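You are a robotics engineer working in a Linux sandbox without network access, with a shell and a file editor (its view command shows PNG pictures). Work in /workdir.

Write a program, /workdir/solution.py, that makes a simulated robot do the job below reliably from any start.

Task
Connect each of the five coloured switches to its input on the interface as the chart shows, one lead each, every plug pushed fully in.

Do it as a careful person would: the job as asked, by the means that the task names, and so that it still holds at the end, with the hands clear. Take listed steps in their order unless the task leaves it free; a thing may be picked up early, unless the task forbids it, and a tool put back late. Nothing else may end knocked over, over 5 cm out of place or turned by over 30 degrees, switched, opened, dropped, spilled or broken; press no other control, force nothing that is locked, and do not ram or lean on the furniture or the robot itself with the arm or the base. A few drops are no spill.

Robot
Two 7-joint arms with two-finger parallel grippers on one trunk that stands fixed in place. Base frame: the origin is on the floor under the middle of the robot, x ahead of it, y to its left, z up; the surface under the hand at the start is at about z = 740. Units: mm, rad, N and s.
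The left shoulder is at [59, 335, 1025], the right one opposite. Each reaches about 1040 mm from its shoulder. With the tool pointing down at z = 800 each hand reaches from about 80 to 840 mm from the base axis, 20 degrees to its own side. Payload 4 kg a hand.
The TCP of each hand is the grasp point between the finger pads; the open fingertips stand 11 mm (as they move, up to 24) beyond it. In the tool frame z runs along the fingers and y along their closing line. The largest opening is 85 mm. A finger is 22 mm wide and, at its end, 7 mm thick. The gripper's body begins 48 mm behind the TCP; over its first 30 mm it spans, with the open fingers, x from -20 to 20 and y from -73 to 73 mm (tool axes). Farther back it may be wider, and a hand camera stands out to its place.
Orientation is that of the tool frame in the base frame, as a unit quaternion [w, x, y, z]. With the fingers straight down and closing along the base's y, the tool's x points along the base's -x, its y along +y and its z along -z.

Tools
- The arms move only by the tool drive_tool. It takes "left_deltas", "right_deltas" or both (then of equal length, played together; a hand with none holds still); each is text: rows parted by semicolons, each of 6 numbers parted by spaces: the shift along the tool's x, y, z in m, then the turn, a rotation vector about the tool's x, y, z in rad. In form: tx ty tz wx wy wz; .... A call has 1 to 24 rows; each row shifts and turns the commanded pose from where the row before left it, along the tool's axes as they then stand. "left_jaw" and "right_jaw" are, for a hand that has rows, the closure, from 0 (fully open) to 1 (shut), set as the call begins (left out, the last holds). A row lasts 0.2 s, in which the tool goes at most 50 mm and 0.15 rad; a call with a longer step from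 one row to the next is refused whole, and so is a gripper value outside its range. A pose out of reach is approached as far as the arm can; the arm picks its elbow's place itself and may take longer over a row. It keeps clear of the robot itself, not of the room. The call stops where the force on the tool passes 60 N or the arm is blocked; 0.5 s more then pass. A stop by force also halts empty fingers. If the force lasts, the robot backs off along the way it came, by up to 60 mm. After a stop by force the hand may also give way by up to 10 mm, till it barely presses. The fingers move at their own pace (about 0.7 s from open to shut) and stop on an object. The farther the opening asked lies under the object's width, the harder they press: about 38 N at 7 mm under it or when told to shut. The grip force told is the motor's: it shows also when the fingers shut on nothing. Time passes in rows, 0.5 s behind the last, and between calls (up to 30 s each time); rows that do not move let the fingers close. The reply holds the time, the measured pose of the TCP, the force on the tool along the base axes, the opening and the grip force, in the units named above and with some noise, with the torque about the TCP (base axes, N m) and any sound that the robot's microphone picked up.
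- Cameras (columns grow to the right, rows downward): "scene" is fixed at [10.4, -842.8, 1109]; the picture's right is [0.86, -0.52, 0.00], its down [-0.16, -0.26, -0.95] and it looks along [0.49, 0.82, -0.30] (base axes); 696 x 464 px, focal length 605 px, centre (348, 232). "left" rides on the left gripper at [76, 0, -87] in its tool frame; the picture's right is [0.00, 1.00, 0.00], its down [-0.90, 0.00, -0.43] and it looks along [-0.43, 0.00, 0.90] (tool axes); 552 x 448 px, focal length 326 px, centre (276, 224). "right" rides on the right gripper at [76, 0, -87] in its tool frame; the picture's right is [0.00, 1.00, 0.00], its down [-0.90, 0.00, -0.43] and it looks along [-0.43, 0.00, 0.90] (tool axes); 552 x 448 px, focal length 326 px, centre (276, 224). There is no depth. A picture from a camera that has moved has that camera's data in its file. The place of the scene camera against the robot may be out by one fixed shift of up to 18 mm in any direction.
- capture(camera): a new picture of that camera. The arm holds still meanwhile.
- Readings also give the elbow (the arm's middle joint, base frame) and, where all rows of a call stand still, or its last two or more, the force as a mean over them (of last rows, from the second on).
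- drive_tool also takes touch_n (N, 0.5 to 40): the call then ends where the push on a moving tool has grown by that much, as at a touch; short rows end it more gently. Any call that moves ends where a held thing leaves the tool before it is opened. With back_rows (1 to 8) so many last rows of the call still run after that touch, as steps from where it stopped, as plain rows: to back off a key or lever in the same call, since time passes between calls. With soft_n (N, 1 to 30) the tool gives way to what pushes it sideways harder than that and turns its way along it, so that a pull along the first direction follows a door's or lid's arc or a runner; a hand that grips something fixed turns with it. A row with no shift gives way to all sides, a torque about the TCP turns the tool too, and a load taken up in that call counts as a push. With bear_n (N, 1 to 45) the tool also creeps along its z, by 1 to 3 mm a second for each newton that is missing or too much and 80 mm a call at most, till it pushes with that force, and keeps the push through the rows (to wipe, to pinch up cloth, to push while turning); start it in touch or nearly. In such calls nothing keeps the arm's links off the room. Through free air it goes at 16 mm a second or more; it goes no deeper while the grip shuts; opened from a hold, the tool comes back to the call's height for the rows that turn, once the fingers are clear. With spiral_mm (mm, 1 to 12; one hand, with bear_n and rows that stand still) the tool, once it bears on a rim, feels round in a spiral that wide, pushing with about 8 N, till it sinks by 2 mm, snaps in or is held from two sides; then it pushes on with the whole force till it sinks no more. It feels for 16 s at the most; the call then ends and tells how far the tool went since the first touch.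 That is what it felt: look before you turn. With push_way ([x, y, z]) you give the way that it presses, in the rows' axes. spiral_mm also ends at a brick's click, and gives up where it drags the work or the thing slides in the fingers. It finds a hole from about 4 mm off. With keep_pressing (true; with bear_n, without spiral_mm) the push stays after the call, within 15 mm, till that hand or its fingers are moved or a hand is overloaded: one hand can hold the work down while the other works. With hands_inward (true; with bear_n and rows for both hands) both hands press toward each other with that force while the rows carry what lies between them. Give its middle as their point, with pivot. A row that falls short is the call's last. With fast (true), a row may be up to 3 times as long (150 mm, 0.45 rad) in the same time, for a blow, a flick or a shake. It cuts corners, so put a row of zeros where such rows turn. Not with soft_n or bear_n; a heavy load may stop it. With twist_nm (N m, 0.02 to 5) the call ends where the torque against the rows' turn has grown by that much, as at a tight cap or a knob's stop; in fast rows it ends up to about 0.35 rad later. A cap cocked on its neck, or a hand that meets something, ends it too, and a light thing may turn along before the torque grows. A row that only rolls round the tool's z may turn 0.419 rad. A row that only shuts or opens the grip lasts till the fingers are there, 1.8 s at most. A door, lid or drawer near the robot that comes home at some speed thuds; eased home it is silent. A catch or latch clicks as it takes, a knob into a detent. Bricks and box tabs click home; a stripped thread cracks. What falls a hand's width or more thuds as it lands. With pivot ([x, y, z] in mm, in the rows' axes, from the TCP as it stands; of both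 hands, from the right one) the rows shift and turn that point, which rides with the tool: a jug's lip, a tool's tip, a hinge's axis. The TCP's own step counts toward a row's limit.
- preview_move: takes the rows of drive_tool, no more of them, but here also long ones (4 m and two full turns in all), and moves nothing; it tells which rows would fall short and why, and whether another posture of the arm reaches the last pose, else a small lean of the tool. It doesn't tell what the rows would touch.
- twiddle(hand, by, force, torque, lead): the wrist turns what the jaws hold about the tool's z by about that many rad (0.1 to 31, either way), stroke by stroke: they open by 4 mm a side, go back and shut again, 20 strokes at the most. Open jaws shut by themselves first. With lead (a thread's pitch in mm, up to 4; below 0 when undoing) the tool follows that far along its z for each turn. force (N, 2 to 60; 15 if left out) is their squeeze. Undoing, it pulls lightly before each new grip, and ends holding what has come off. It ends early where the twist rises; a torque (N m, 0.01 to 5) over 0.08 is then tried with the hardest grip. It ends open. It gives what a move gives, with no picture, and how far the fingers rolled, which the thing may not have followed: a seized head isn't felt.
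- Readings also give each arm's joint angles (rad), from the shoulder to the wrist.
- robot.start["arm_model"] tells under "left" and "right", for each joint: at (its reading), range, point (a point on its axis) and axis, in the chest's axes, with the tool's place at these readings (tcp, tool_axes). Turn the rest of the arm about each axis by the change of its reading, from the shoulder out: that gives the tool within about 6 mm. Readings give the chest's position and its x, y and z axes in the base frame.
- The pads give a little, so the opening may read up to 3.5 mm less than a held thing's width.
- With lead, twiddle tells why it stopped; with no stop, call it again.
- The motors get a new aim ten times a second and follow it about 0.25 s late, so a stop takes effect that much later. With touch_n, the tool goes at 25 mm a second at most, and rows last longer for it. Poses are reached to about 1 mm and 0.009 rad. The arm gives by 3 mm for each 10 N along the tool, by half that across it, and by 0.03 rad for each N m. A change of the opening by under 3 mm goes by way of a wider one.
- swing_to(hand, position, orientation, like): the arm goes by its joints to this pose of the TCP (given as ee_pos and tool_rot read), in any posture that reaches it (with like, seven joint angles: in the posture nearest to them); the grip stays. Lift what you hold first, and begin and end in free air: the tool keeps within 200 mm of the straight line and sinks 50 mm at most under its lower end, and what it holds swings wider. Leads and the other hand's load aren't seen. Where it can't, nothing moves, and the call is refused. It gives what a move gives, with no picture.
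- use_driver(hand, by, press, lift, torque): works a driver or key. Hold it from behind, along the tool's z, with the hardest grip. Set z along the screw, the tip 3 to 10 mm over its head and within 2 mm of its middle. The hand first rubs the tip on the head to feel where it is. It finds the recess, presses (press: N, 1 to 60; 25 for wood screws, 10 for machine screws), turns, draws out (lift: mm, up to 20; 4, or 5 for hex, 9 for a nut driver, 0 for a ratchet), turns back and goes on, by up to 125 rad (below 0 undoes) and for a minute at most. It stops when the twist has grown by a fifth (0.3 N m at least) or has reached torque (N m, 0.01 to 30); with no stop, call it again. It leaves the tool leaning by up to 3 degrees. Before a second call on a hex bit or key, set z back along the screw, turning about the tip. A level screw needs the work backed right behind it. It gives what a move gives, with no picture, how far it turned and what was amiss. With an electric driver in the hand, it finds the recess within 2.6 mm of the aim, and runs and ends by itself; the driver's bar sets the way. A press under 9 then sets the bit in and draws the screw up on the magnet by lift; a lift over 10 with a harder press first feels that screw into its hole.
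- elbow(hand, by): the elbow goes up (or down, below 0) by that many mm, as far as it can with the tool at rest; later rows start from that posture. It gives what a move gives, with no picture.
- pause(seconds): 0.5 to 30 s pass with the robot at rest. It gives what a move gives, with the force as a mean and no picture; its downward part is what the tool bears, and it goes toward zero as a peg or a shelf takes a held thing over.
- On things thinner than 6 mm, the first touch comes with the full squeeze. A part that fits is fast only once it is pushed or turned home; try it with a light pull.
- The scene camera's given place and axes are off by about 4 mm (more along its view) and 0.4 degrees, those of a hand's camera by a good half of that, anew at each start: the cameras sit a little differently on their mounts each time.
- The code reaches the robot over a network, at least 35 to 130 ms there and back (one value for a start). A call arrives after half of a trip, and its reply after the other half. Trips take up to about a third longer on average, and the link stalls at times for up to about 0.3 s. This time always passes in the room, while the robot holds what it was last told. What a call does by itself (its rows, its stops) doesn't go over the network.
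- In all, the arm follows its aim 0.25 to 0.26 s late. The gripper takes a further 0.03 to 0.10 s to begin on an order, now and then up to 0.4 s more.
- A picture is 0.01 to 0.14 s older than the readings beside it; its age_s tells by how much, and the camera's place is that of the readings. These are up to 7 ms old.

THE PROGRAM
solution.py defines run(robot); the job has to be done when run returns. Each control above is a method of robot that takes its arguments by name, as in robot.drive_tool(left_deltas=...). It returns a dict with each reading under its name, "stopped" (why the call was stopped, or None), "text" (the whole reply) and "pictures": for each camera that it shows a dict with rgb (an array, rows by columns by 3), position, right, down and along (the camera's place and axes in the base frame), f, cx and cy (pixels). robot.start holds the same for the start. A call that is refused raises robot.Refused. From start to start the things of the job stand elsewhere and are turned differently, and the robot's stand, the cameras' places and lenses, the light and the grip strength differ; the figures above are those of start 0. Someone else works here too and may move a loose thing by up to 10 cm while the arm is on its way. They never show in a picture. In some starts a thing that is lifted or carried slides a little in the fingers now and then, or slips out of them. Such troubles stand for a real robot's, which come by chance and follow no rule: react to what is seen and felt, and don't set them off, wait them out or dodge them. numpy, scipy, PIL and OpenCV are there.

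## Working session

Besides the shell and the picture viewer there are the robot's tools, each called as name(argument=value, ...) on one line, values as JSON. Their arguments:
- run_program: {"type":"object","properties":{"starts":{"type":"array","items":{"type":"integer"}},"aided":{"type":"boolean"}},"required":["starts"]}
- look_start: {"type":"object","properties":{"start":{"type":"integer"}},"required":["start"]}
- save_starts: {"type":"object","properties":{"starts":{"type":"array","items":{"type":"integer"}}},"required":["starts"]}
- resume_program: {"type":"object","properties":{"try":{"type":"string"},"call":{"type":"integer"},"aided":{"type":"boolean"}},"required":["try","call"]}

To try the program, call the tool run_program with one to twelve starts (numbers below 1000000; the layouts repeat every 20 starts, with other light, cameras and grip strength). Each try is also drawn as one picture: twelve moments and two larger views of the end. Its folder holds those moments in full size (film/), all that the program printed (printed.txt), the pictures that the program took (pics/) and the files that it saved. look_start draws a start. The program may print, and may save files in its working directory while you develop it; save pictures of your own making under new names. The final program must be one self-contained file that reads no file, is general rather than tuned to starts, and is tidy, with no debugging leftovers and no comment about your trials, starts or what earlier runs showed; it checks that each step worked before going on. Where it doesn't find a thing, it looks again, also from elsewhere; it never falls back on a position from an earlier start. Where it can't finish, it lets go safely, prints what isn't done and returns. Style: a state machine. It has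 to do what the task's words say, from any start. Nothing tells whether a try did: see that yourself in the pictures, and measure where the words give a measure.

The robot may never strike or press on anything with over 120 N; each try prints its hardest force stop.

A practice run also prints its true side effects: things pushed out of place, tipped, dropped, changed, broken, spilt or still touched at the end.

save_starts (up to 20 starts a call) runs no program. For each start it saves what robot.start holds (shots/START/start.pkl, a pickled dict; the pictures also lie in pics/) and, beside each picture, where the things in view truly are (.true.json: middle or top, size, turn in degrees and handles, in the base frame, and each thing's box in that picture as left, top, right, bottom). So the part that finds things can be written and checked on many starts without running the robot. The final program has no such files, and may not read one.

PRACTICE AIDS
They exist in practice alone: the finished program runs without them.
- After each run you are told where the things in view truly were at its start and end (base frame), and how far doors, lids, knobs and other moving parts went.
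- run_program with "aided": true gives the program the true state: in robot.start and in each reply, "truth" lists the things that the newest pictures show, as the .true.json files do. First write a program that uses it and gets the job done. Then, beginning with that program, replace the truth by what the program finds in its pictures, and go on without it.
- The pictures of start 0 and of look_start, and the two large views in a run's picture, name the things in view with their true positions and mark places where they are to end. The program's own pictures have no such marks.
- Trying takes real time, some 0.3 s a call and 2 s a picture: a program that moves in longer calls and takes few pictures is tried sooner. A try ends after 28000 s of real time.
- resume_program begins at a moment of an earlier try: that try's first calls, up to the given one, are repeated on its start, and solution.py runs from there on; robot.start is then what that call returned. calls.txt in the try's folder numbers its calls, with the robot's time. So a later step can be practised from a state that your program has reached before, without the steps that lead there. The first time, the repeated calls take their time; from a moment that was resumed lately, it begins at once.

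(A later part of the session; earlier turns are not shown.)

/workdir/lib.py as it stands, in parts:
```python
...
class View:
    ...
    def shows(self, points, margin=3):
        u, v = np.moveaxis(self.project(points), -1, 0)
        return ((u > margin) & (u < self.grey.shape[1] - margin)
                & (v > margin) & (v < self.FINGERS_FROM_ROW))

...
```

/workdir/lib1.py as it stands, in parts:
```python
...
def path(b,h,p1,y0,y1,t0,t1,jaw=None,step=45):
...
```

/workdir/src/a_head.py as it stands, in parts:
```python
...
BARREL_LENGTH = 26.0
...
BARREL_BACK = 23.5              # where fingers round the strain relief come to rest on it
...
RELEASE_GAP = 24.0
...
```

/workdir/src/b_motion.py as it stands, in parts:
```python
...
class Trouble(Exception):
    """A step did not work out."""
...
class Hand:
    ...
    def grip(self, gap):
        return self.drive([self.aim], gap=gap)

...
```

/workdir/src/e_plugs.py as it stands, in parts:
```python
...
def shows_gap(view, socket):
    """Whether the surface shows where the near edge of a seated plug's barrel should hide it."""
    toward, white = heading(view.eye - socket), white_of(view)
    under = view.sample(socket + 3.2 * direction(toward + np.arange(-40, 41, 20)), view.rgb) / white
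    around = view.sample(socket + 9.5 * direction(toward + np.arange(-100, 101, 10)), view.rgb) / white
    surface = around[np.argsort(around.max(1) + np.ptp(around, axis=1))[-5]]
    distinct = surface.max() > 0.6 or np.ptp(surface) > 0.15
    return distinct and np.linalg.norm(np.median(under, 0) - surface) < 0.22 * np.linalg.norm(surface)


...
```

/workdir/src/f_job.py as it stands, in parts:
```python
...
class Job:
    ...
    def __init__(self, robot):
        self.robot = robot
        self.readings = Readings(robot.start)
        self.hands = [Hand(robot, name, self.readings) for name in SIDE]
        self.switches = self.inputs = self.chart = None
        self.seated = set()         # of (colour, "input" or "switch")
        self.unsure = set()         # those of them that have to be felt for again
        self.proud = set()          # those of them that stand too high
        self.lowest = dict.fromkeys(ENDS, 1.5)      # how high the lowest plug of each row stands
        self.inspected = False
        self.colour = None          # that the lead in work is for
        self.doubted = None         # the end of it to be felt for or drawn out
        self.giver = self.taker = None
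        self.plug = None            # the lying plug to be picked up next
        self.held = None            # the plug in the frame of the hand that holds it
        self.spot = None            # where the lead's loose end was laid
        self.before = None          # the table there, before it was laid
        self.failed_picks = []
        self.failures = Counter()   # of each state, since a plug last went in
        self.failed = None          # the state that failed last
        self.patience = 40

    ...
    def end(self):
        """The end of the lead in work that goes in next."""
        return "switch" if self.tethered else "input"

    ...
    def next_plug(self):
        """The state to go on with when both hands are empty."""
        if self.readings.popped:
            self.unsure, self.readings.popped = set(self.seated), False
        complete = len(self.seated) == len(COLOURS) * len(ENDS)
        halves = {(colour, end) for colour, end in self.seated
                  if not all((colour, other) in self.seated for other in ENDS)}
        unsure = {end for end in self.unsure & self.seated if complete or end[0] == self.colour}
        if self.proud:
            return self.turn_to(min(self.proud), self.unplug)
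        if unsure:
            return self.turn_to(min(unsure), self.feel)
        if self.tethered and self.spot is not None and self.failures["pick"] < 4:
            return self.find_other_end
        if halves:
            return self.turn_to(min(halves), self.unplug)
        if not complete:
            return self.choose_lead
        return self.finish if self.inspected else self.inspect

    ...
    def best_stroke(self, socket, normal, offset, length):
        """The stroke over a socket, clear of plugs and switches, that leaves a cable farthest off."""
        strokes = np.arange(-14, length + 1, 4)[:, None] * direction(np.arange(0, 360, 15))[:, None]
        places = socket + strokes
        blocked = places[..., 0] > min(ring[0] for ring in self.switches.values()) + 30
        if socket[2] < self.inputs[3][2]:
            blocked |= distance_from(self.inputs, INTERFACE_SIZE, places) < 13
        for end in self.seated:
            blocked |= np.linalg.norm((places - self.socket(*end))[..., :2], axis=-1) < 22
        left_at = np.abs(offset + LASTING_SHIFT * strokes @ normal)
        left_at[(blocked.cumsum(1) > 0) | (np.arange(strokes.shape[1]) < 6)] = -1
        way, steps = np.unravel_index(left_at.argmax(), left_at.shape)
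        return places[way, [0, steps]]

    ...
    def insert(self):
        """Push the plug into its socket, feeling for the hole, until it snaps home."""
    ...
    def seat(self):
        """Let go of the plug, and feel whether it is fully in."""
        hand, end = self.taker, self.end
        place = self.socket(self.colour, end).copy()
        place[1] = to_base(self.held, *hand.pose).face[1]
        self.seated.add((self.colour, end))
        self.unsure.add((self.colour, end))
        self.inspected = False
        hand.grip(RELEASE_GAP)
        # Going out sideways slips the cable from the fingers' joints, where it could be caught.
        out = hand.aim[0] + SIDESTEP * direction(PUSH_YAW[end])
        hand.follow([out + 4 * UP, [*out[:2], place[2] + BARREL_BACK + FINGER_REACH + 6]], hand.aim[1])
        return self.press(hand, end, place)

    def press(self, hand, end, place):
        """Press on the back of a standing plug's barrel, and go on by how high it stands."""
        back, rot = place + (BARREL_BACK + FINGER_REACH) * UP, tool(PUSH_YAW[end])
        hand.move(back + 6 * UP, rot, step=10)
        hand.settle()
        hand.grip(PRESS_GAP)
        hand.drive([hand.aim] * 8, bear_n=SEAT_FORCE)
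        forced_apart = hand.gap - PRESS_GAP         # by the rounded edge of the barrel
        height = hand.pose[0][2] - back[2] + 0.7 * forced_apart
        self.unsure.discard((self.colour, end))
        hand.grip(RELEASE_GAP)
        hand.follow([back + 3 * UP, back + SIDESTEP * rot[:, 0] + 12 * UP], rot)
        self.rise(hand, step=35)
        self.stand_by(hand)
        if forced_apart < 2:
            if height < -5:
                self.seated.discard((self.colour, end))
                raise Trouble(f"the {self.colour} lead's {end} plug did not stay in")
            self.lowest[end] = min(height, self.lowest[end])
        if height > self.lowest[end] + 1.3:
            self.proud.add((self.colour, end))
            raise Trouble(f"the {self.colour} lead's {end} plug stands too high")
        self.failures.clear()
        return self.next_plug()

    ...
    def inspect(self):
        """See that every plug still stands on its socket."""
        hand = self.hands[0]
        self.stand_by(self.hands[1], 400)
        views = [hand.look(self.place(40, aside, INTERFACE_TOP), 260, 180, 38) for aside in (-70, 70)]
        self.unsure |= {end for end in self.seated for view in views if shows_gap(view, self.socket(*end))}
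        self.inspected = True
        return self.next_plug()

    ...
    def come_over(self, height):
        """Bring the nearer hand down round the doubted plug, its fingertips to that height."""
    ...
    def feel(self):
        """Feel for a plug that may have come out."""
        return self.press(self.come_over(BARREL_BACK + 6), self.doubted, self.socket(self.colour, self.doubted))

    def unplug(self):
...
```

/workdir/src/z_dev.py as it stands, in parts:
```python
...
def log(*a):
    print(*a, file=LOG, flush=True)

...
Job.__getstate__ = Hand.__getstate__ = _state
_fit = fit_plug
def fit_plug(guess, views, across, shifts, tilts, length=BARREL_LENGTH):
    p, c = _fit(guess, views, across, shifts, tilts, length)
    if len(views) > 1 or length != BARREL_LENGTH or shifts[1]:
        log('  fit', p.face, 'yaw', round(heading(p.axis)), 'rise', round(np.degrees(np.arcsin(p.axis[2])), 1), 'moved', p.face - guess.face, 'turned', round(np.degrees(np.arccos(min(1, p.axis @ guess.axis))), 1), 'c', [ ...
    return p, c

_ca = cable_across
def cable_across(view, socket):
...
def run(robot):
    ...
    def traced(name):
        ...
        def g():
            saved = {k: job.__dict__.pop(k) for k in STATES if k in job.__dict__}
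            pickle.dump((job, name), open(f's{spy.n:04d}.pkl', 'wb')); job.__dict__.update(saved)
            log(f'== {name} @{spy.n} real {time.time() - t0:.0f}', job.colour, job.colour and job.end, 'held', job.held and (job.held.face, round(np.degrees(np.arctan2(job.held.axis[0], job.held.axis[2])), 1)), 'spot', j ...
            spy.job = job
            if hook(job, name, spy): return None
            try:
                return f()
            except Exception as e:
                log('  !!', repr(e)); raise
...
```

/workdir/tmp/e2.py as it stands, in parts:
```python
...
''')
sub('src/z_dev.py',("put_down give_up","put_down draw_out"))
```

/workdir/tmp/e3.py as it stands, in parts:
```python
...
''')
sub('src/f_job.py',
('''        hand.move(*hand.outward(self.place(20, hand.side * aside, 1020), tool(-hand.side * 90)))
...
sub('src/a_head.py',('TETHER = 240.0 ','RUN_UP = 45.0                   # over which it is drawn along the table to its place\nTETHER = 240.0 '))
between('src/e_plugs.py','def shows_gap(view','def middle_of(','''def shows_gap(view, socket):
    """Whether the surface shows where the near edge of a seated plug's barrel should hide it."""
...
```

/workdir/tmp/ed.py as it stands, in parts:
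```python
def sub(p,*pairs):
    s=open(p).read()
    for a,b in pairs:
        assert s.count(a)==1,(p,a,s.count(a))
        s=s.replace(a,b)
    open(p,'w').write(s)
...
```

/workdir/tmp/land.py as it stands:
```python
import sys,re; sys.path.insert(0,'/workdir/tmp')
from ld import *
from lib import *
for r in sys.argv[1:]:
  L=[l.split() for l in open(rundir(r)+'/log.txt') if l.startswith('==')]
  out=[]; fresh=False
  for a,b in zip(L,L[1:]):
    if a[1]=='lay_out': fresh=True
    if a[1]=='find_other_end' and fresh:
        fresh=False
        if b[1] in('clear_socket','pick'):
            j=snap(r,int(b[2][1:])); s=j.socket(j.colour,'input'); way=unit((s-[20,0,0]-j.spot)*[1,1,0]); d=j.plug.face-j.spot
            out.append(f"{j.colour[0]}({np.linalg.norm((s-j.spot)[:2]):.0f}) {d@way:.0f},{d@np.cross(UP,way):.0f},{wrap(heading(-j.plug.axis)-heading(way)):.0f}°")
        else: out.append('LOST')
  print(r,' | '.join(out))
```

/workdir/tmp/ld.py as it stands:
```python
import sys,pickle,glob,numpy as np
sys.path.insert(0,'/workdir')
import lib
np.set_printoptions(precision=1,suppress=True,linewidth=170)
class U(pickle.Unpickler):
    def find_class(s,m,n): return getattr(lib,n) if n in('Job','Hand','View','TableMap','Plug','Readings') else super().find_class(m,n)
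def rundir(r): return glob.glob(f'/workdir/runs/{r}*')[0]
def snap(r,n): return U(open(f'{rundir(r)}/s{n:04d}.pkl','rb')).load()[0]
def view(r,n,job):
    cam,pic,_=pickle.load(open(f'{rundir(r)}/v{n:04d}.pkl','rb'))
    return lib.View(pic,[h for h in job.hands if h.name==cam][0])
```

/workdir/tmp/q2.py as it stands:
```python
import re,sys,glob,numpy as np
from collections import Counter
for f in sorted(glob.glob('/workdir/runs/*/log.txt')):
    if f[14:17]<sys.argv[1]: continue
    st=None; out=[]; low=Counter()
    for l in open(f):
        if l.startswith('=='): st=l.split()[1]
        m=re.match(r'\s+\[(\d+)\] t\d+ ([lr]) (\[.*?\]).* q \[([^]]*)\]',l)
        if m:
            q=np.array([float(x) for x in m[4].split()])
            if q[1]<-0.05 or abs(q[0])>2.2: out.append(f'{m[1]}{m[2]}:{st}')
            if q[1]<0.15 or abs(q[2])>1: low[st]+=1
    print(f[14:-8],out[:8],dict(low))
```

```bash
cd /workdir && cat > tmp/tm.py <<'E'
# tm.py run : robot time / real time per state
import sys,re,glob,collections
for d in sorted(glob.glob(f'/workdir/runs/{sys.argv[1]}*')):
    R=collections.Counter();T=collections.Counter();N=collections.Counter();C=collections.Counter()
    cur=None;r0=t0=t=n0=0
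    for l in open(d+'/log.txt'):
        m=re.match(r'== (\w+) @(\d+) real (\d+)',l)
        if m:
            if cur: R[cur]+=int(m[3])-r0;T[cur]+=t-t0;N[cur]+=1;C[cur]+=int(m[2])-n0
            cur=m[1];r0=int(m[3]);t0=t;n0=int(m[2])
        m=re.match(r'  \[\d+\] t(\d+)',l)
        if m:t=int(m[1])
    print(d,'real',r0,'robot',t)
    for k in R: print(f'  {k:15} n{N[k]:3} calls {C[k]:4} robot {T[k]:4} real {R[k]:5}')
E
python tmp/tm.py 026_start64; python tmp/tm.py 012; python tmp/s3.py 026_start64
```

```text
/workdir/runs/026_start64 real 4305 robot 1400
  survey          n  1 calls   17 robot   26 real    62
  read_plan       n  1 calls    2 robot    8 real    15
  choose_lead     n 17 calls  190 robot  318 real   628
  clear_socket    n 15 calls   46 robot   79 real   180
  pick            n 15 calls  117 robot  169 real   408
  lay_out         n  6 calls   36 robot   79 real   355
  hand_over       n 11 calls   72 robot  113 real   407
  measure         n 11 calls   60 robot   85 real   448
  insert          n 11 calls   37 robot   94 real   486
  seat            n 11 calls  102 robot  175 real   468
  find_other_end  n  7 calls   18 robot   14 real    49
  recover         n 18 calls   44 robot   96 real   226
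  unplug          n  3 calls   16 robot   27 real   106
  draw_out        n  4 calls    3 robot    7 real    44
  put_down        n  4 calls   19 robot   55 real   201
  inspect         n  1 calls    5 robot    5 real    14
  feel            n  2 calls   23 robot   45 real   208
  finish          n  1 calls    0 robot    0 real     0
/workdir/runs/012_start21 real 1430 robot 611
  survey          n  1 calls   17 robot   29 real    43
  read_plan       n  1 calls    2 robot    6 real     6
  choose_lead     n  6 calls   16 robot   16 real    39
  pick            n 10 calls   93 robot  138 real   219
  lay_out         n  5 calls   30 robot   62 real   186
  hand_over       n 10 calls   67 robot   98 real   230
  measure         n 10 calls   40 robot   66 real   201
  insert          n 10 calls   72 robot  181 real   477
  find_other_end  n  5 calls   10 robot    6 real    20
  inspect         n  1 calls    5 robot    5 real     9
  finish          n  1 calls    0 robot    0 real     0
## 026_start64
CHOOSE@19 white/in@23 t0c.49 t0c.41 t1c.23 t1c.21 t6c.28 t7c.34 hand@39 t0c.63 t0c.64 inse@52 push[0.6 0.6 -1.6]-7.3 H0.2g7.7
FIND_O@64 !!'the loose end of the white lead cannot be picked up') RECOVE@70 UNPLUG@72 <[78] heard: pop> PUT_DO@78
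CHOOSE@88 white/in@92 t0c.45 t1c.45 t1c.23 t6c.33 t6c.23 t8c.25 hand@108 t2c.66 inse@119 push[0.6 0.3 -1.9]-7.4 H0.2g7.9
FIND_O@131 white/sw@135 t3c.41 t4c.42 t4c.43 t5c.44 t5c.24 t9c.35 hand@144 t7c.64 t7c.62 inse@157 push[3. 0.4 -1.4]-8.4 H0.6g7.5
CHOOSE@169 blue/in@173 t0c.40 t1c.41 t2c.41 t6c.28 t7c.22 t8c.24 hand@188 t2c.57 t2c.57 inse@200 push[0.6 0.5 -1.4]-7.3 H0.3g7.5
FIND_O@212 CABLE-4.6 blue/sw@224 t0c.21 t1c.42 t1c.43 t0c.44 t1c.45 t1c.45 hand@233 t0c.65 inse@244 push[0.7 0.2 -1.5]-7.5 H0.6g7.8
CHOOSE@257 green/in@261 t0c.47 t1c.48 t1c.39 t2c.41 t3c.41 t4c.40 hand@276 t3c.65 inse@287 push[0.6 0.5 -2.1]-8.5 H0.6g7.8
FIND_O@300 CABLE3.2 green/sw@312 !!'the plug is no longer where it was') RECOVE@314
FIND_O@317 green/sw@321 t1c.43 t1c.44 t1c.44 t1c.46 t1c.47 t1c.44 hand@330 t0c.56 t0c.42 inse@342 push[0.7 0.4 -1.]-7.2 H0.6g7.9
CHOOSE@355 yellow/in@363 t1c.43 t2c.44 t2c.44 t7c.38 t9c.29 t9c.24 hand@379 t5c.55 t4c.54 inse@391 push[0.6 0.2 -1.8]-7.6 H0.2g7.8
FIND_O@403 yellow/sw@407 t1c.38 t2c.40 t4c.42 t4c.31 t5c.33 t9c.34 hand@417 t6c.55 t7c.54 inse@430 push[0.7 0.2 -1.4]-7.1 H0.8g8.2
CHOOSE@443 red/in@447 t1c.48 t2c.47 t2c.47 t6c.39 t7c.23 t9c.24 hand@463 t1c.57 t0c.52 inse@475 push[0.1 0.5 -2.1]-8.1 H0.4g7.7
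FIND_O@488 red/sw@492 t0c.46 t2c.46 t2c.45 t6c.36 t7c.25 t8c.26 hand@502 t1c.58 t0c.33 inse@514 push[0.4 0.3 -1.5]-7.4 H0.7g8.4
INSPEC@528 FEEL@533 H2.5g8.4 !!"the green lead's switch plug stands too high") RECOVE@545 UNPLUG@547 <[554] heard: pop> PUT_DO@554 <[555] force on the tool passed its limit at 60 N > !!'the left hand did not get to [344. 155. 919.]') RECOVE@555 <[557] blocked> !!'the left hand did not get to [ 441.  310. 1020.]') RECOVE@557 <[560] heard: pop> FEEL@561 H3.8g8.0 !!"the green lead's input plug stands too high") RECOVE@572 UNPLUG@574 <[580] left the> !!'the left hand did not get to [364.  60. 850.]') RECOVE@580 PUT_DO@582 <[584] left the> !!'the left hand did not get to [344. 185. 919.]') RECOVE@584 PUT_DO@585
CHOOSE@591 green/in@599 t1c.12 t2c.12 t4c.16 t5c.13 t10c.14 t10c.10 !!'the plug is no longer where it was') RECOVE@603
CHOOSE@607 !!'no free lead was found') RECOVE@615
CHOOSE@617 !!'no free lead was found') RECOVE@637
CHOOSE@639 !!'no free lead was found') RECOVE@659
CHOOSE@661 !!'no free lead was found') RECOVE@681
CHOOSE@683 !!'no free lead was found') RECOVE@703
CHOOSE@705 !!'no free lead was found') RECOVE@725
CHOOSE@727 green/in@737 t1c.13 t2c.17 t3c.17 t5c.18 t10c.16 t9c.09 !!'the plug is no longer where it was') RECOVE@741
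CHOOSE@744 !!'no free lead was found') RECOVE@764
CHOOSE@767 green/in@781 !!'the plug is no longer where it was') RECOVE@783
CHOOSE@787 !!'no free lead was found') PUT_DO@807
```

```bash
cd /workdir && cp -r src tmp/src_v3 && cat > tmp/e1.py <<'E'
import sys; sys.path.insert(0,'tmp')
from ed import *
sub('src/e_plugs.py',("< 0.22 * np.linalg.norm(surface)","< 0.28 * np.linalg.norm(surface)"))
sub('src/f_job.py',
("""        self.proud = set()          # those of them that stand too high
""","""        self.suspects = set()       # those of them that a pop may have come from
        self.proud = set()          # those of them that stand too high
"""),
("""            self.unsure, self.readings.popped = set(self.seated), False
""","""            self.suspects, self.readings.popped, self.inspected = set(self.seated), False, False
"""),
("""        unsure = {end for end in self.unsure & self.seated if complete or end[0] == self.colour}
""","""        suspects = {end for end in self.suspects if self.inspected or end[0] == self.colour}
        unsure = self.unsure & self.seated or suspects & self.seated
"""),
("""        return self.press(hand, end, place)

    def press(self, hand, end, place):
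""","""        return self.press(hand, end, place, 1.3)

    def press(self, hand, end, place, tolerance):
"""),
("""        self.unsure.discard((self.colour, end))
        hand.grip(RELEASE_GAP)
""","""        self.unsure.discard((self.colour, end))
        self.suspects.discard((self.colour, end))
        hand.grip(RELEASE_GAP)
"""),
("""                self.seated.discard((self.colour, end))
                raise Trouble(f"the {self.colour} lead's {end} plug did not stay in")
""","""                self.seated.discard((self.colour, end))
                self.suspects.clear()
                raise Trouble(f"the {self.colour} lead's {end} plug did not stay in")
"""),
("""        if height > self.lowest[end] + 1.3:
            self.proud.add((self.colour, end))
""","""        if height > self.lowest[end] + tolerance:
            self.proud.add((self.colour, end))
            self.suspects.clear()
"""),
("""        self.unsure |= {end for end in self.seated for view in views if shows_gap(view, self.socket(*end))}
""","""        for end in self.seated:
            socket = self.socket(*end)
            gaps = [shows_gap(view, socket) for view in views if view.shows(socket, 20)]
            if gaps and all(gaps):
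                self.unsure.add(end)
"""),
("""        return self.press(self.come_over(BARREL_BACK + 6), self.doubted, self.socket(self.colour, self.doubted))
""","""        hand = self.come_over(BARREL_BACK + 9)
        return self.press(hand, self.doubted, self.socket(self.colour, self.doubted), 2.8)
"""),
)
sub('src/z_dev.py',("""_fit = fit_plug
def fit_plug(guess, views, across, shifts, tilts, length=BARREL_LENGTH):
    p, c = _fit(guess, views, across, shifts, tilts, length)
    if len(views) > 1 or length != BARREL_LENGTH or shifts[1]:
        log('  fit', p.face,""","""_fit, _fl = fit_plug, fit_lying_plug
def fit_plug(guess, views, across, shifts, tilts, length=BARREL_LENGTH):
    p, c = _fit(guess, views, across, shifts, tilts, length)
    if length != BARREL_LENGTH: logfit(guess, p, c)
    return p, c
def fit_lying_plug(guess, views):
    p, c = _fl(guess, views); logfit(guess, p, c); return p, c
def logfit(guess, p, c):
        log('  fit', p.face,"""),
("""[round(float(x), 2) for x in c])
    return p, c

_ca""","""[round(float(x), 2) for x in c])

_ca"""),
("""            if hook(job, name, spy): return None
""","""            if hook(job, name, spy) or time.time() - t0 > 3900 or job.patience < 30: return None
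"""))
E
python tmp/e1.py; grep -n "suspects" src/f_job.py; cat > tmp/cfg.py <<'E'
def hook(job,name,spy):
    return len(job.seated) >= 2 and name == 'choose_lead'
E
./build.sh z_dev.py
```

```text
15:        self.suspects = set()       # those of them that a pop may have come from
78:            self.suspects, self.readings.popped, self.inspected = set(self.seated), False, False
82:        suspects = {end for end in self.suspects if self.inspected or end[0] == self.colour}
83:        unsure = self.unsure & self.seated or suspects & self.seated
369:        self.suspects.discard((self.colour, end))
377:                self.suspects.clear()
382:            self.suspects.clear()
```

```bash
cd /workdir && sed -i 's/self.come_over(BARREL_BACK + 9)/self.come_over(BARREL_BACK + 6)/' src/f_job.py && ./build.sh z_dev.py
```

```text
(no output)
```

run_program(starts=[9,5,19,8], aided=true)

```text
start 9: the program ran to its end; ended at 177 s after 98 calls; force stops 0; side effects: none; picture: runs/028_start9/film.png
truly, at the start (base frame, mm): jack lead middle [518.0, 579.0, 742.0]; jack plug middle [399.0, 566.0, 746.0], turned 96.0 degrees; jack plug middle [410.0, 527.0, 746.0], turned 70.0 degrees; jack lead middle [494.0, 330.0, 742.0]; jack plug middle [376.0, 351.0, 746.0], turned 79.0 degrees; jack plug middle [376.0, 311.0, 746.0], turned 56.0 degrees; jack lead middle [558.0, 330.0, 744.0]; jack plug middle [461.0, 287.0, 746.0], turned 91.0 degrees; jack plug middle [470.0, 248.0, 746.0], turned 84.0 degrees; jack lead middle [511.0, -225.0, 742.0]; jack plug middle [395.0, -195.0, 746.0], turned 75.0 degrees; jack plug middle [392.0, -235.0, 746.0], turned 50.0 degrees; jack lead middle [662.0, -290.0, 742.0]; jack plug middle [545.0, -267.0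, 746.0], turned 78.0 degrees; jack plug middle [544.0, -307.0, 746.0], turned 53.0 degrees; red access switch middle [642.0, 250.0, 780.0], slid to -0.0 (shut 0.0, open 3.0)
truly, at the end (base frame, mm): jack lead middle [518.0, 579.0, 742.0]; jack plug middle [399.0, 566.0, 746.0], turned 96.0 degrees; jack plug middle [410.0, 527.0, 746.0], turned 70.0 degrees; jack lead middle [494.0, 330.0, 742.0]; jack plug middle [376.0, 351.0, 746.0], turned 78.0 degrees; jack plug middle [376.0, 310.0, 746.0], turned 30.0 degrees; jack lead middle [487.0, 10.0, 795.0]; jack plug middle [464.0, 80.0, 785.0], turned 169.0 degrees; jack plug middle [558.0, -90.0, 775.0], turned 117.0 degrees; jack lead middle [511.0, -225.0, 742.0]; jack plug middle [395.0, -195.0, 746.0], turned 75.0 degrees; jack plug middle [392.0, -235.0, 746.0], turned 50.0 degrees; jack lead middle [662.0, -290.0, 742.0]; jack plug middle [545.0, -267.0, 746.0], turned 78.0 degrees; jack plug middle [544.0, -307.0, 746.0], turned 53.0 degrees; white access switch middle [642.0, -90.0, 780.0], slid to -0.0 (shut 0.0, open 3.0)
truly, parts that move: red access switch slides from 0 (shut) to 3 (open) mm: -0 at the start, -0 to -0 on the way, -0 at the end; blue access switch slides from 0 (shut) to 3 (open) mm: -0 at the start, -0 to -0 on the way, -0 at the end; yellow access switch slides from 0 (shut) to 3 (open) mm: -0 at the start, -0 to -0 on the way, -0 at the end; white access switch slides from 0 (shut) to 3 (open) mm: -0 at the start, -0 to -0 on the way, -0 at the end; green access switch slides from 0 (shut) to 3 (open) mm: -0 at the start, -0 to -0 on the way, -0 at the end
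chart: {'green': 1, 'blue': 2, 'white': 3, 'yellow': 4, 'red': 5}
not done: the red lead's input plug is not fully in; the red lead's switch plug is not fully in; the yellow lead's input plug is not fully in; the yellow lead's switch plug is not fully in; the green lead's input plug is not fully in; the green lead's switch plug is not fully in; the blue lead's input plug is not fully in; the blue lead's switch plug is not fully in
seated 2 calls 98 real 387

start 5: the program ran to its end; ended at 168 s after 98 calls; force stops 0; side effects: none; picture: runs/028_start5/film.png
truly, at the start (base frame, mm): jack lead middle [661.0, 313.0, 742.0]; jack plug middle [570.0, 391.0, 746.0], turned 49.0 degrees; jack plug middle [550.0, 357.0, 746.0], turned 34.0 degrees; jack lead middle [517.0, 319.0, 742.0]; jack plug middle [396.0, 332.0, 746.0], turned 97.0 degrees; jack plug middle [407.0, 294.0, 746.0], turned 83.0 degrees; jack lead middle [575.0, 233.0, 742.0]; jack plug middle [456.0, 230.0, 746.0], turned 91.0 degrees; jack plug middle [464.0, 191.0, 746.0], turned 65.0 degrees; jack lead middle [578.0, -313.0, 754.0]; jack plug middle [470.0, -278.0, 746.0], turned 57.0 degrees; jack plug middle [461.0, -317.0, 746.0], turned -86.0 degrees; jack lead middle [637.0, -393.0, 742.0]; jack plug middle [520.0, -413.0, 746.0], turned 99.0 degrees; jack plug middle [533.0, -450.0, 746.0], turned 74.0 degrees; blue access switch middle [642.0, -155.0, 780.0], slid to -0.0 (shut 0.0, open 3.0)
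truly, at the end (base frame, mm): jack lead middle [661.0, 313.0, 742.0]; jack plug middle [570.0, 391.0, 746.0], turned 49.0 degrees; jack plug middle [550.0, 357.0, 746.0], turned 34.0 degrees; jack lead middle [517.0, 319.0, 742.0]; jack plug middle [396.0, 332.0, 746.0], turned 97.0 degrees; jack plug middle [407.0, 294.0, 746.0], turned 83.0 degrees; jack lead middle [522.0, -168.0, 800.0]; jack plug middle [558.0, -240.0, 775.0], turned -96.0 degrees; jack plug middle [464.0, -70.0, 785.0], turned 178.0 degrees; jack lead middle [578.0, -313.0, 754.0]; jack plug middle [470.0, -278.0, 746.0], turned 57.0 degrees; jack plug middle [461.0, -317.0, 746.0], turned -86.0 degrees; jack lead middle [637.0, -393.0, 742.0]; jack plug middle [520.0, -413.0, 746.0], turned 99.0 degrees; jack plug middle [533.0, -450.0, 746.0], turned 74.0 degrees; white access switch middle [642.0, -240.0, 780.0], slid to -0.0 (shut 0.0, open 3.0)
truly, parts that move: blue access switch slides from 0 (shut) to 3 (open) mm: -0 at the start, -0 to -0 on the way, -0 at the end; yellow access switch slides from 0 (shut) to 3 (open) mm: -0 at the start, -0 to -0 on the way, -0 at the end; white access switch slides from 0 (shut) to 3 (open) mm: -0 at the start, -0 to -0 on the way, -0 at the end; red access switch slides from 0 (shut) to 3 (open) mm: -0 at the start, -0 to -0 on the way, -0 at the end; green access switch slides from 0 (shut) to 3 (open) mm: -0 at the start, -0 to -0 on the way, -0 at the end
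chart: {'green': 1, 'blue': 2, 'white': 3, 'yellow': 4, 'red': 5}
not done: the red lead's input plug is not fully in; the red lead's switch plug is not fully in; the yellow lead's input plug is not fully in; the yellow lead's switch plug is not fully in; the green lead's input plug is not fully in; the green lead's switch plug is not fully in; the blue lead's input plug is not fully in; the blue lead's switch plug is not fully in
seated 2 calls 98 real 387

start 19: the program ran to its end; ended at 183 s after 98 calls; force stops 0; side effects: none; picture: runs/028_start19/film.png
truly, at the start (base frame, mm): jack lead middle [592.0, 388.0, 742.0]; jack plug middle [480.0, 429.0, 746.0], turned 69.0 degrees; jack plug middle [473.0, 390.0, 746.0], turned 44.0 degrees; jack lead middle [417.0, 261.0, 742.0]; jack plug middle [337.0, 350.0, 746.0], turned 41.0 degrees; jack plug middle [312.0, 318.0, 746.0], turned 15.0 degrees; jack lead middle [455.0, 190.0, 754.0]; jack plug middle [341.0, 220.0, 746.0], turned 83.0 degrees; jack plug middle [338.0, 180.0, 746.0], turned -40.0 degrees; jack lead middle [591.0, -375.0, 742.0]; jack plug middle [483.0, -324.0, 746.0], turned 64.0 degrees; jack plug middle [472.0, -362.0, 746.0], turned 39.0 degrees; jack lead middle [485.0, -428.0, 742.0]; jack plug middle [366.0, -417.0, 746.0], turned 84.0 degrees; jack plug middle [369.0, -457.0, 746.0], turned 59.0 degrees; white access switch middle [592.0, -190.0, 780.0], slid to -0.0 (shut 0.0, open 3.0)
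truly, at the end (base frame, mm): jack lead middle [592.0, 388.0, 742.0]; jack plug middle [480.0, 429.0, 746.0], turned 69.0 degrees; jack plug middle [473.0, 390.0, 746.0], turned 44.0 degrees; jack lead middle [417.0, 261.0, 742.0]; jack plug middle [337.0, 350.0, 746.0], turned 41.0 degrees; jack plug middle [312.0, 318.0, 746.0], turned -111.0 degrees; jack lead middle [471.0, -114.0, 801.0]; jack plug middle [508.0, -190.0, 775.0], turned -138.0 degrees; jack plug middle [414.0, -20.0, 785.0], turned -178.0 degrees; jack lead middle [591.0, -375.0, 742.0]; jack plug middle [483.0, -324.0, 746.0], turned 64.0 degrees; jack plug middle [472.0, -362.0, 746.0], turned 39.0 degrees; jack lead middle [485.0, -428.0, 742.0]; jack plug middle [366.0, -417.0, 746.0], turned 84.0 degrees; jack plug middle [369.0, -457.0, 746.0], turned 59.0 degrees; red access switch middle [592.0, 150.0, 780.0], slid to -0.0 (shut 0.0, open 3.0)
truly, parts that move: white access switch slides from 0 (shut) to 3 (open) mm: -0 at the start, -0 to -0 on the way, -0 at the end; green access switch slides from 0 (shut) to 3 (open) mm: -0 at the start, -0 to -0 on the way, -0 at the end; yellow access switch slides from 0 (shut) to 3 (open) mm: -0 at the start, -0 to -0 on the way, -0 at the end; blue access switch slides from 0 (shut) to 3 (open) mm: -0 at the start, -0 to -0 on the way, -0 at the end; red access switch slides from 0 (shut) to 3 (open) mm: -0 at the start, -0 to -0 on the way, -0 at the end
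chart: {'green': 1, 'blue': 2, 'white': 3, 'yellow': 4, 'red': 5}
not done: the red lead's input plug is not fully in; the red lead's switch plug is not fully in; the yellow lead's input plug is not fully in; the yellow lead's switch plug is not fully in; the green lead's input plug is not fully in; the green lead's switch plug is not fully in; the blue lead's input plug is not fully in; the blue lead's switch plug is not fully in
seated 2 calls 98 real 410

start 8: the program ran to its end; ended at 177 s after 99 calls; force stops 0; side effects: none; picture: runs/028_start8/film.png
truly, at the start (base frame, mm): jack lead middle [549.0, 322.0, 742.0]; jack plug middle [442.0, 374.0, 746.0], turned 64.0 degrees; jack plug middle [431.0, 335.0, 746.0], turned 38.0 degrees; jack lead middle [426.0, 174.0, 742.0]; jack plug middle [337.0, 253.0, 746.0], turned 48.0 degrees; jack plug middle [316.0, 219.0, 746.0], turned 29.0 degrees; jack lead middle [467.0, 134.0, 743.0]; jack plug middle [362.0, 168.0, 746.0], turned 53.0 degrees; jack plug middle [345.0, 132.0, 746.0], turned 42.0 degrees; jack lead middle [544.0, -453.0, 742.0]; jack plug middle [448.0, -383.0, 746.0], turned 53.0 degrees; jack plug middle [430.0, -419.0, 746.0], turned 28.0 degrees; jack lead middle [593.0, -562.0, 742.0]; jack plug middle [504.0, -482.0, 746.0], turned 47.0 degrees; jack plug middle [483.0, -516.0, 746.0], turned 22.0 degrees; red access switch middle [592.0, 50.0, 780.0], slid to -0.0 (shut 0.0, open 3.0)
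truly, at the end (base frame, mm): jack lead middle [549.0, 322.0, 742.0]; jack plug middle [442.0, 374.0, 746.0], turned 64.0 degrees; jack plug middle [431.0, 335.0, 746.0], turned 38.0 degrees; jack lead middle [419.0, 166.0, 742.0]; jack plug middle [337.0, 253.0, 746.0], turned 0.0 degrees; jack plug middle [313.0, 222.0, 746.0], turned -87.0 degrees; jack lead middle [478.0, -211.0, 804.0]; jack plug middle [508.0, -290.0, 775.0], turned 170.0 degrees; jack plug middle [414.0, -120.0, 785.0], turned -179.0 degrees; jack lead middle [544.0, -453.0, 742.0]; jack plug middle [448.0, -383.0, 746.0], turned 53.0 degrees; jack plug middle [430.0, -419.0, 746.0], turned 28.0 degrees; jack lead middle [593.0, -562.0, 742.0]; jack plug middle [504.0, -482.0, 746.0], turned 47.0 degrees; jack plug middle [483.0, -516.0, 746.0], turned 22.0 degrees; red access switch middle [592.0, 50.0, 780.0], slid to -0.0 (shut 0.0, open 3.0)
truly, parts that move: red access switch slides from 0 (shut) to 3 (open) mm: -0 at the start, -0 to -0 on the way, -0 at the end; white access switch slides from 0 (shut) to 3 (open) mm: -0 at the start, -0 to -0 on the way, -0 at the end; yellow access switch slides from 0 (shut) to 3 (open) mm: -0 at the start, -0 to -0 on the way, -0 at the end; blue access switch slides from 0 (shut) to 3 (open) mm: -0 at the start, -0 to -0 on the way, -0 at the end; green access switch slides from 0 (shut) to 3 (open) mm: -0 at the start, -0 to -0 on the way, -0 at the end
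chart: {'green': 1, 'blue': 2, 'white': 3, 'yellow': 4, 'red': 5}
not done: the red lead's input plug is not fully in; the red lead's switch plug is not fully in; the yellow lead's input plug is not fully in; the yellow lead's switch plug is not fully in; the green lead's input plug is not fully in; the green lead's switch plug is not fully in; the blue lead's input plug is not fully in; the blue lead's switch plug is not fully in
seated 2 calls 99 real 407
```

```bash
cd /workdir; python tmp/s3.py 028; python tmp/land.py 028_start9 028_start5 028_start19 028_start8; python tmp/q2.py 028; cp tmp/cfg0.py tmp/cfg.py; ./build.sh z_dev.py
```

```text
## 028_start19
CHOOSE@19 white/in@23 t0c.50 hand@38 t0c.71 inse@49 push[0.5 0.3 -0.3]-6.0 H0.1g7.9
FIND_O@61 white/sw@65 t24c.31 hand@75 t18c.74 inse@86 push[-0.5 -0.1 0.1]-6.0 H0.3g7.7
CHOOSE@98
## 028_start5
CHOOSE@19 white/in@23 t1c.46 hand@38 t0c.70 inse@49 push[0.7 0.2 -2.8]-9.0 H1.2g7.7
FIND_O@61 white/sw@65 t18c.50 hand@74 t20c.44 t20c.39 inse@86 push[-0.3 0.9 -1.4]-8.8 H2.2g8.9
CHOOSE@98
## 028_start8
CHOOSE@20 white/in@24 t0c.53 hand@38 t1c.71 inse@49 push[-0.2 0.2 -0.1]-5.6 H0.2g7.6
FIND_O@61 white/sw@65 t1c.28 hand@74 t0c.68 inse@85 push[-0.2 0.3 0.2]-5.9 H0.1g7.5
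CHOOSE@99
## 028_start9
CHOOSE@19 white/in@23 t0c.44 hand@37 t1c.72 inse@48 push[0.7 0.3 0.3]-5.4 H0.5g7.7
FIND_O@60 white/sw@64 t18c.36 hand@73 t24c.58 t26c.38 inse@86 push[0.1 0.5 1.]-13.2 H0.6g7.5
CHOOSE@98
028_start9 w(221) -21,17,24°
028_start5 w(250) -23,8,23°
028_start19 w(243) -34,17,-0°
028_start8 w(255) -29,33,14°
028_start19 [] {'survey': 1, 'pick': 1, 'lay_out': 1, 'measure': 1}
028_start5 [] {'measure': 1}
028_start8 [] {'survey': 1, 'pick': 1, 'lay_out': 2, 'measure': 1}
028_start9 [] {'survey': 2, 'lay_out': 1}
```

run_program(starts=[105,103])

```text
start 105: the program ran to its end; ended at 758 s after 435 calls; force stops 0; side effects: none; picture: runs/029_start105/film.png
truly, at the start (base frame, mm): jack lead middle [661.0, 313.0, 742.0]; jack plug middle [570.0, 391.0, 746.0], turned 49.0 degrees; jack plug middle [550.0, 356.0, 746.0], turned 34.0 degrees; jack lead middle [517.0, 319.0, 742.0]; jack plug middle [396.0, 332.0, 746.0], turned 97.0 degrees; jack plug middle [407.0, 294.0, 746.0], turned 83.0 degrees; jack lead middle [575.0, 233.0, 742.0]; jack plug middle [456.0, 230.0, 746.0], turned 91.0 degrees; jack plug middle [464.0, 190.0, 746.0], turned 65.0 degrees; jack lead middle [578.0, -313.0, 754.0]; jack plug middle [470.0, -278.0, 746.0], turned 57.0 degrees; jack plug middle [461.0, -317.0, 746.0], turned -86.0 degrees; jack lead middle [637.0, -393.0, 742.0]; jack plug middle [520.0, -413.0, 746.0], turned 99.0 degrees; jack plug middle [533.0, -451.0, 746.0], turned 74.0 degrees; blue access switch middle [642.0, -155.0, 780.0], slid to -0.0 (shut 0.0, open 3.0)
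truly, at the end (base frame, mm): jack lead middle [493.0, -9.0, 808.0]; jack plug middle [558.0, -70.0, 775.0], turned 166.0 degrees; jack plug middle [464.0, 10.0, 785.0], turned 176.0 degrees; jack lead middle [538.0, -100.0, 794.0]; jack plug middle [558.0, -155.0, 775.0], turned -92.0 degrees; jack plug middle [464.0, -30.0, 785.0], turned 179.0 degrees; jack lead middle [531.0, -168.0, 796.0]; jack plug middle [558.0, -240.0, 775.0], turned -84.0 degrees; jack plug middle [464.0, -70.0, 785.0], turned 178.0 degrees; jack lead middle [527.0, -52.0, 804.0]; jack plug middle [464.0, -110.0, 785.0], turned 179.0 degrees; jack plug middle [558.0, 15.0, 775.0], turned 122.0 degrees; jack lead middle [488.0, -33.0, 815.0]; jack plug middle [464.0, -150.0, 785.0], turned 178.0 degrees; jack plug middle [558.0, 100.0, 775.0], turned 112.0 degrees; red access switch middle [642.0, 100.0, 780.0], slid to -0.0 (shut 0.0, open 3.0)
truly, parts that move: blue access switch slides from 0 (shut) to 3 (open) mm: -0 at the start, -0 to -0 on the way, -0 at the end; yellow access switch slides from 0 (shut) to 3 (open) mm: -0 at the start, -0 to -0 on the way, -0 at the end; white access switch slides from 0 (shut) to 3 (open) mm: -0 at the start, -0 to -0 on the way, -0 at the end; red access switch slides from 0 (shut) to 3 (open) mm: -0 at the start, -0 to -0 on the way, -0 at the end; green access switch slides from 0 (shut) to 3 (open) mm: -0 at the start, -0 to -0 on the way, -0 at the end
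chart: {'green': 1, 'blue': 2, 'white': 3, 'yellow': 4, 'red': 5}
all five switches are connected
seated 10 calls 435 real 1608

start 103: the program ran to its end; ended at 751 s after 458 calls; force stops 0; side effects: none; picture: runs/029_start103/film.png
truly, at the start (base frame, mm): jack lead middle [509.0, 561.0, 742.0]; jack plug middle [390.0, 556.0, 746.0], turned 92.0 degrees; jack plug middle [399.0, 517.0, 746.0], turned 67.0 degrees; jack lead middle [535.0, 454.0, 742.0]; jack plug middle [416.0, 442.0, 746.0], turned 95.0 degrees; jack plug middle [427.0, 403.0, 746.0], turned 70.0 degrees; jack lead middle [408.0, 338.0, 742.0]; jack plug middle [304.0, 390.0, 746.0], turned 58.0 degrees; jack plug middle [288.0, 354.0, 746.0], turned 43.0 degrees; jack lead middle [457.0, -160.0, 742.0]; jack plug middle [355.0, -98.0, 746.0], turned 78.0 degrees; jack plug middle [359.0, -138.0, 746.0], turned 75.0 degrees; jack lead middle [391.0, -271.0, 742.0]; jack plug middle [273.0, -254.0, 746.0], turned 81.0 degrees; jack plug middle [274.0, -294.0, 746.0], turned 56.0 degrees; blue access switch middle [542.0, -5.0, 780.0], slid to -0.0 (shut 0.0, open 3.0)
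truly, at the end (base frame, mm): jack lead middle [435.0, 103.0, 789.0]; jack plug middle [458.0, 80.0, 775.0], turned -137.0 degrees; jack plug middle [364.0, 160.0, 785.0], turned -179.0 degrees; jack lead middle [414.0, -11.0, 792.0]; jack plug middle [458.0, -90.0, 775.0], turned -116.0 degrees; jack plug middle [364.0, 80.0, 785.0], turned 174.0 degrees; jack lead middle [386.0, 21.0, 809.0]; jack plug middle [364.0, 120.0, 785.0], turned 175.0 degrees; jack plug middle [458.0, -5.0, 775.0], turned 115.0 degrees; jack lead middle [362.0, 134.0, 830.0]; jack plug middle [458.0, 165.0, 775.0], turned -138.0 degrees; jack plug middle [364.0, 40.0, 785.0], turned -178.0 degrees; jack lead middle [424.0, 124.0, 815.0]; jack plug middle [364.0, 0.0, 785.0], turned 176.0 degrees; jack plug middle [458.0, 250.0, 775.0], turned 130.0 degrees; white access switch middle [542.0, -90.0, 780.0], slid to -0.0 (shut 0.0, open 3.0)
truly, parts that move: blue access switch slides from 0 (shut) to 3 (open) mm: -0 at the start, -0 to -0 on the way, -0 at the end; yellow access switch slides from 0 (shut) to 3 (open) mm: -0 at the start, -0 to -0 on the way, -0 at the end; red access switch slides from 0 (shut) to 3 (open) mm: -0 at the start, -0 to -0 on the way, -0 at the end; white access switch slides from 0 (shut) to 3 (open) mm: -0 at the start, -0 to -0 on the way, -0 at the end; green access switch slides from 0 (shut) to 3 (open) mm: -0 at the start, -0 to -0 on the way, -0 at the end
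chart: {'green': 1, 'blue': 2, 'white': 3, 'yellow': 4, 'red': 5}
all five switches are connected
seated 10 calls 458 real 1648
```

```bash
cd /workdir; python tmp/s3.py 029; python tmp/land.py 029_start105 029_start103; python tmp/q2.py 029; ls -la --time-style=full-iso runs/029*/log.txt runs/028*/log.txt runs/029*/s0000.pkl
```

```text
## 029_start103
CHOOSE@20 white/in@24 t0c.45 hand@39 t3c.60 t2c.59 inse@52 push[0.3 -0. 0.1]-6.2 H0.6g7.6
FIND_O@64 white/sw@68 t1c.35 hand@77 t2c.64 inse@87 push[-0. 0.4 0.6]-6.2 H1.g7.5
CHOOSE@100 blue/in@104 t13c.55 hand@119 t14c.63 t14c.63 inse@131 push[0.4 -0.1 0.5]-6.4 H0.9g7.8
FIND_O@145 blue/sw@149 t1c.44 hand@159 t4c.73 inse@169 push[-0.6 -0.2 0.4]-6.3 H0.9g7.5
CHOOSE@182 green/in@188 t1c.54 hand@203 t0c.60 t1c.55 inse@216 push[0.4 -0.3 0.2]-6.1 H1.4g7.9
FIND_O@228 green/sw@232 t1c.47 hand@241 t5c.57 t2c.52 inse@254 push[0.1 -0.5 0.7]-6.3 H1.3g8.2
CHOOSE@267 CABLE-4.3 yellow/in@283 t0c.43 hand@298 t1c.60 t1c.60 inse@311 push[0.7 -0.1 -0.4]-6.5 H1.2g7.9
FIND_O@324 yellow/sw@328 t0c.52 hand@338 t2c.67 inse@349 push[0.4 -0.6 0.2]-6.4 H1.g7.8
CHOOSE@362 CABLE-5.6 red/in@374 t0c.45 hand@388 t1c.66 inse@399 push[0.2 -0. -0.4]-6.9 H1.1g8.1
FIND_O@412 red/sw@416 t1c.49 hand@426 t0c.37 t1c.36 inse@438 push[0.6 -0.8 0.9]-6.4 H1.3g7.7
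INSPEC@451 PUT_DO@456
## 029_start105
CHOOSE@19 white/in@23 t0c.44 hand@38 t1c.71 inse@49 push[0.4 0.2 -0.5]-5.8 H0.1g7.7
FIND_O@62 white/sw@66 t0c.51 hand@76 t1c.54 t2c.54 inse@89 push[0.3 0.1 0.1]-5.8 H0.g7.5
CHOOSE@102 blue/in@106 t0c.43 hand@121 t0c.73 inse@132 push[0.6 0.6 -0.3]-5.9 H-0.1g7.7
FIND_O@144 blue/sw@148 t0c.46 hand@157 t1c.51 t0c.51 inse@170 push[0.6 0.3 -0.6]-6.0 H0.2g7.7
CHOOSE@183 green/in@189 t0c.51 hand@204 t1c.71 inse@215 push[1. 0.2 -0.3]-5.8 H0.2g7.8
FIND_O@228 green/sw@232 t1c.46 hand@242 t0c.74 inse@253 push[0.5 0.1 0.1]-6.0 H-0.1g7.6
CHOOSE@266 yellow/in@274 t1c.47 hand@288 t2c.71 inse@299 push[0. 0.4 -1.]-6.0 H-0.1g7.5
FIND_O@311 yellow/sw@315 t1c.51 hand@325 t4c.75 inse@336 push[0.5 0.3 -1.3]-5.9 H0.2g7.6
CHOOSE@349 red/in@353 t5c.49 hand@368 t5c.71 inse@379 push[0.5 0.1 -0.8]-6.2 H0.1g7.9
FIND_O@392 red/sw@396 t1c.51 hand@405 t1c.74 inse@416 push[0.7 0.4 -1.]-5.5 H-0.1g7.4
INSPEC@428 PUT_DO@433
029_start105 w(250) -24,5,22° | b(240) 9,-3,26° | g(240) 25,18,12° | y(240) 5,-3,-17° | r(240) 21,-12,-18°
029_start103 w(222) -59,3,6° | b(241) 5,9,19° | g(242) 18,20,21° | y(241) 1,10,-37° | r(242) 5,-18,-15°
029_start103 [] {'survey': 4, 'hand_over': 12, 'measure': 2}
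029_start105 [] {'measure': 4, 'hand_over': 3}
-rw-r--r-- 1 agent agent   11815 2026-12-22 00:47:51.759318192 +0000 runs/028_start19/log.txt
-rw-r--r-- 1 agent agent   11803 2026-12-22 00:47:28.379317387 +0000 runs/028_start5/log.txt
-rw-r--r-- 1 agent agent   11933 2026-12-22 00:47:47.607318049 +0000 runs/028_start8/log.txt
-rw-r--r-- 1 agent agent   11726 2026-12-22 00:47:27.955317372 +0000 runs/028_start9/log.txt
-rw-r--r-- 1 agent agent   58909 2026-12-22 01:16:42.675377847 +0000 runs/029_start103/log.txt
-rw-r--r-- 1 agent agent 2458705 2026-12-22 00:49:14.651321049 +0000 runs/029_start103/s0000.pkl
-rw-r--r-- 1 agent agent   56442 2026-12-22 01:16:01.988911388 +0000 runs/029_start105/log.txt
-rw-r--r-- 1 agent agent 2458701 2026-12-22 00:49:13.759321018 +0000 runs/029_start105/s0000.pkl
```

View /workdir/runs/029_start105/film.png

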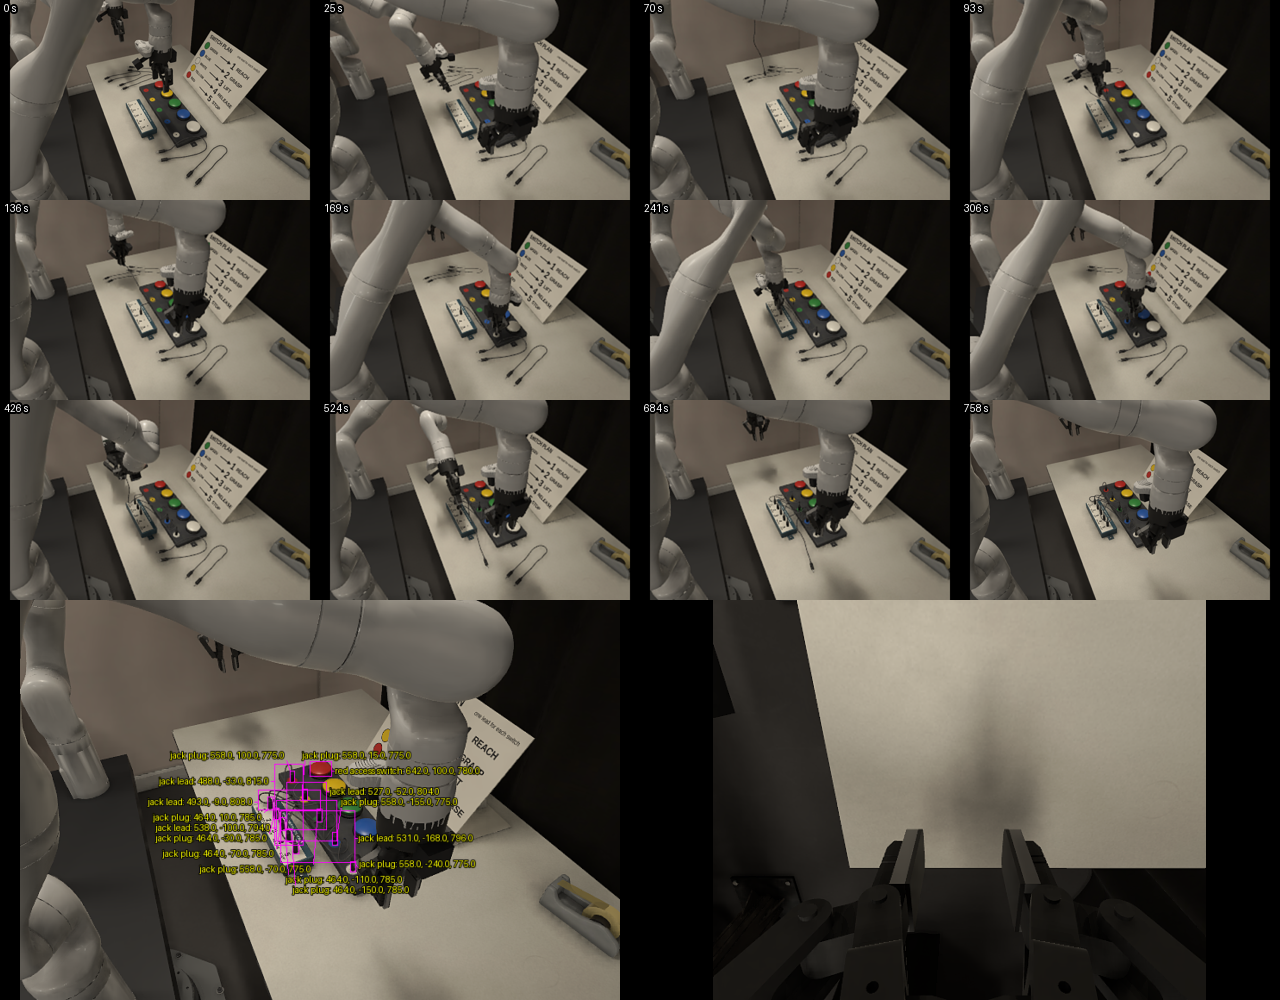

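```bash
cd /workdir && ls runs/029_start105 | grep -v pkl; tail -3 runs/029_start105/calls.txt | cut -c1-300
```

```text
calls.txt
film
film.png
log.txt
pics
printed.txt
solution.py
433 754.2 s capture
434 757.1 s drive_tool
435 758.0 s drive_tool
```

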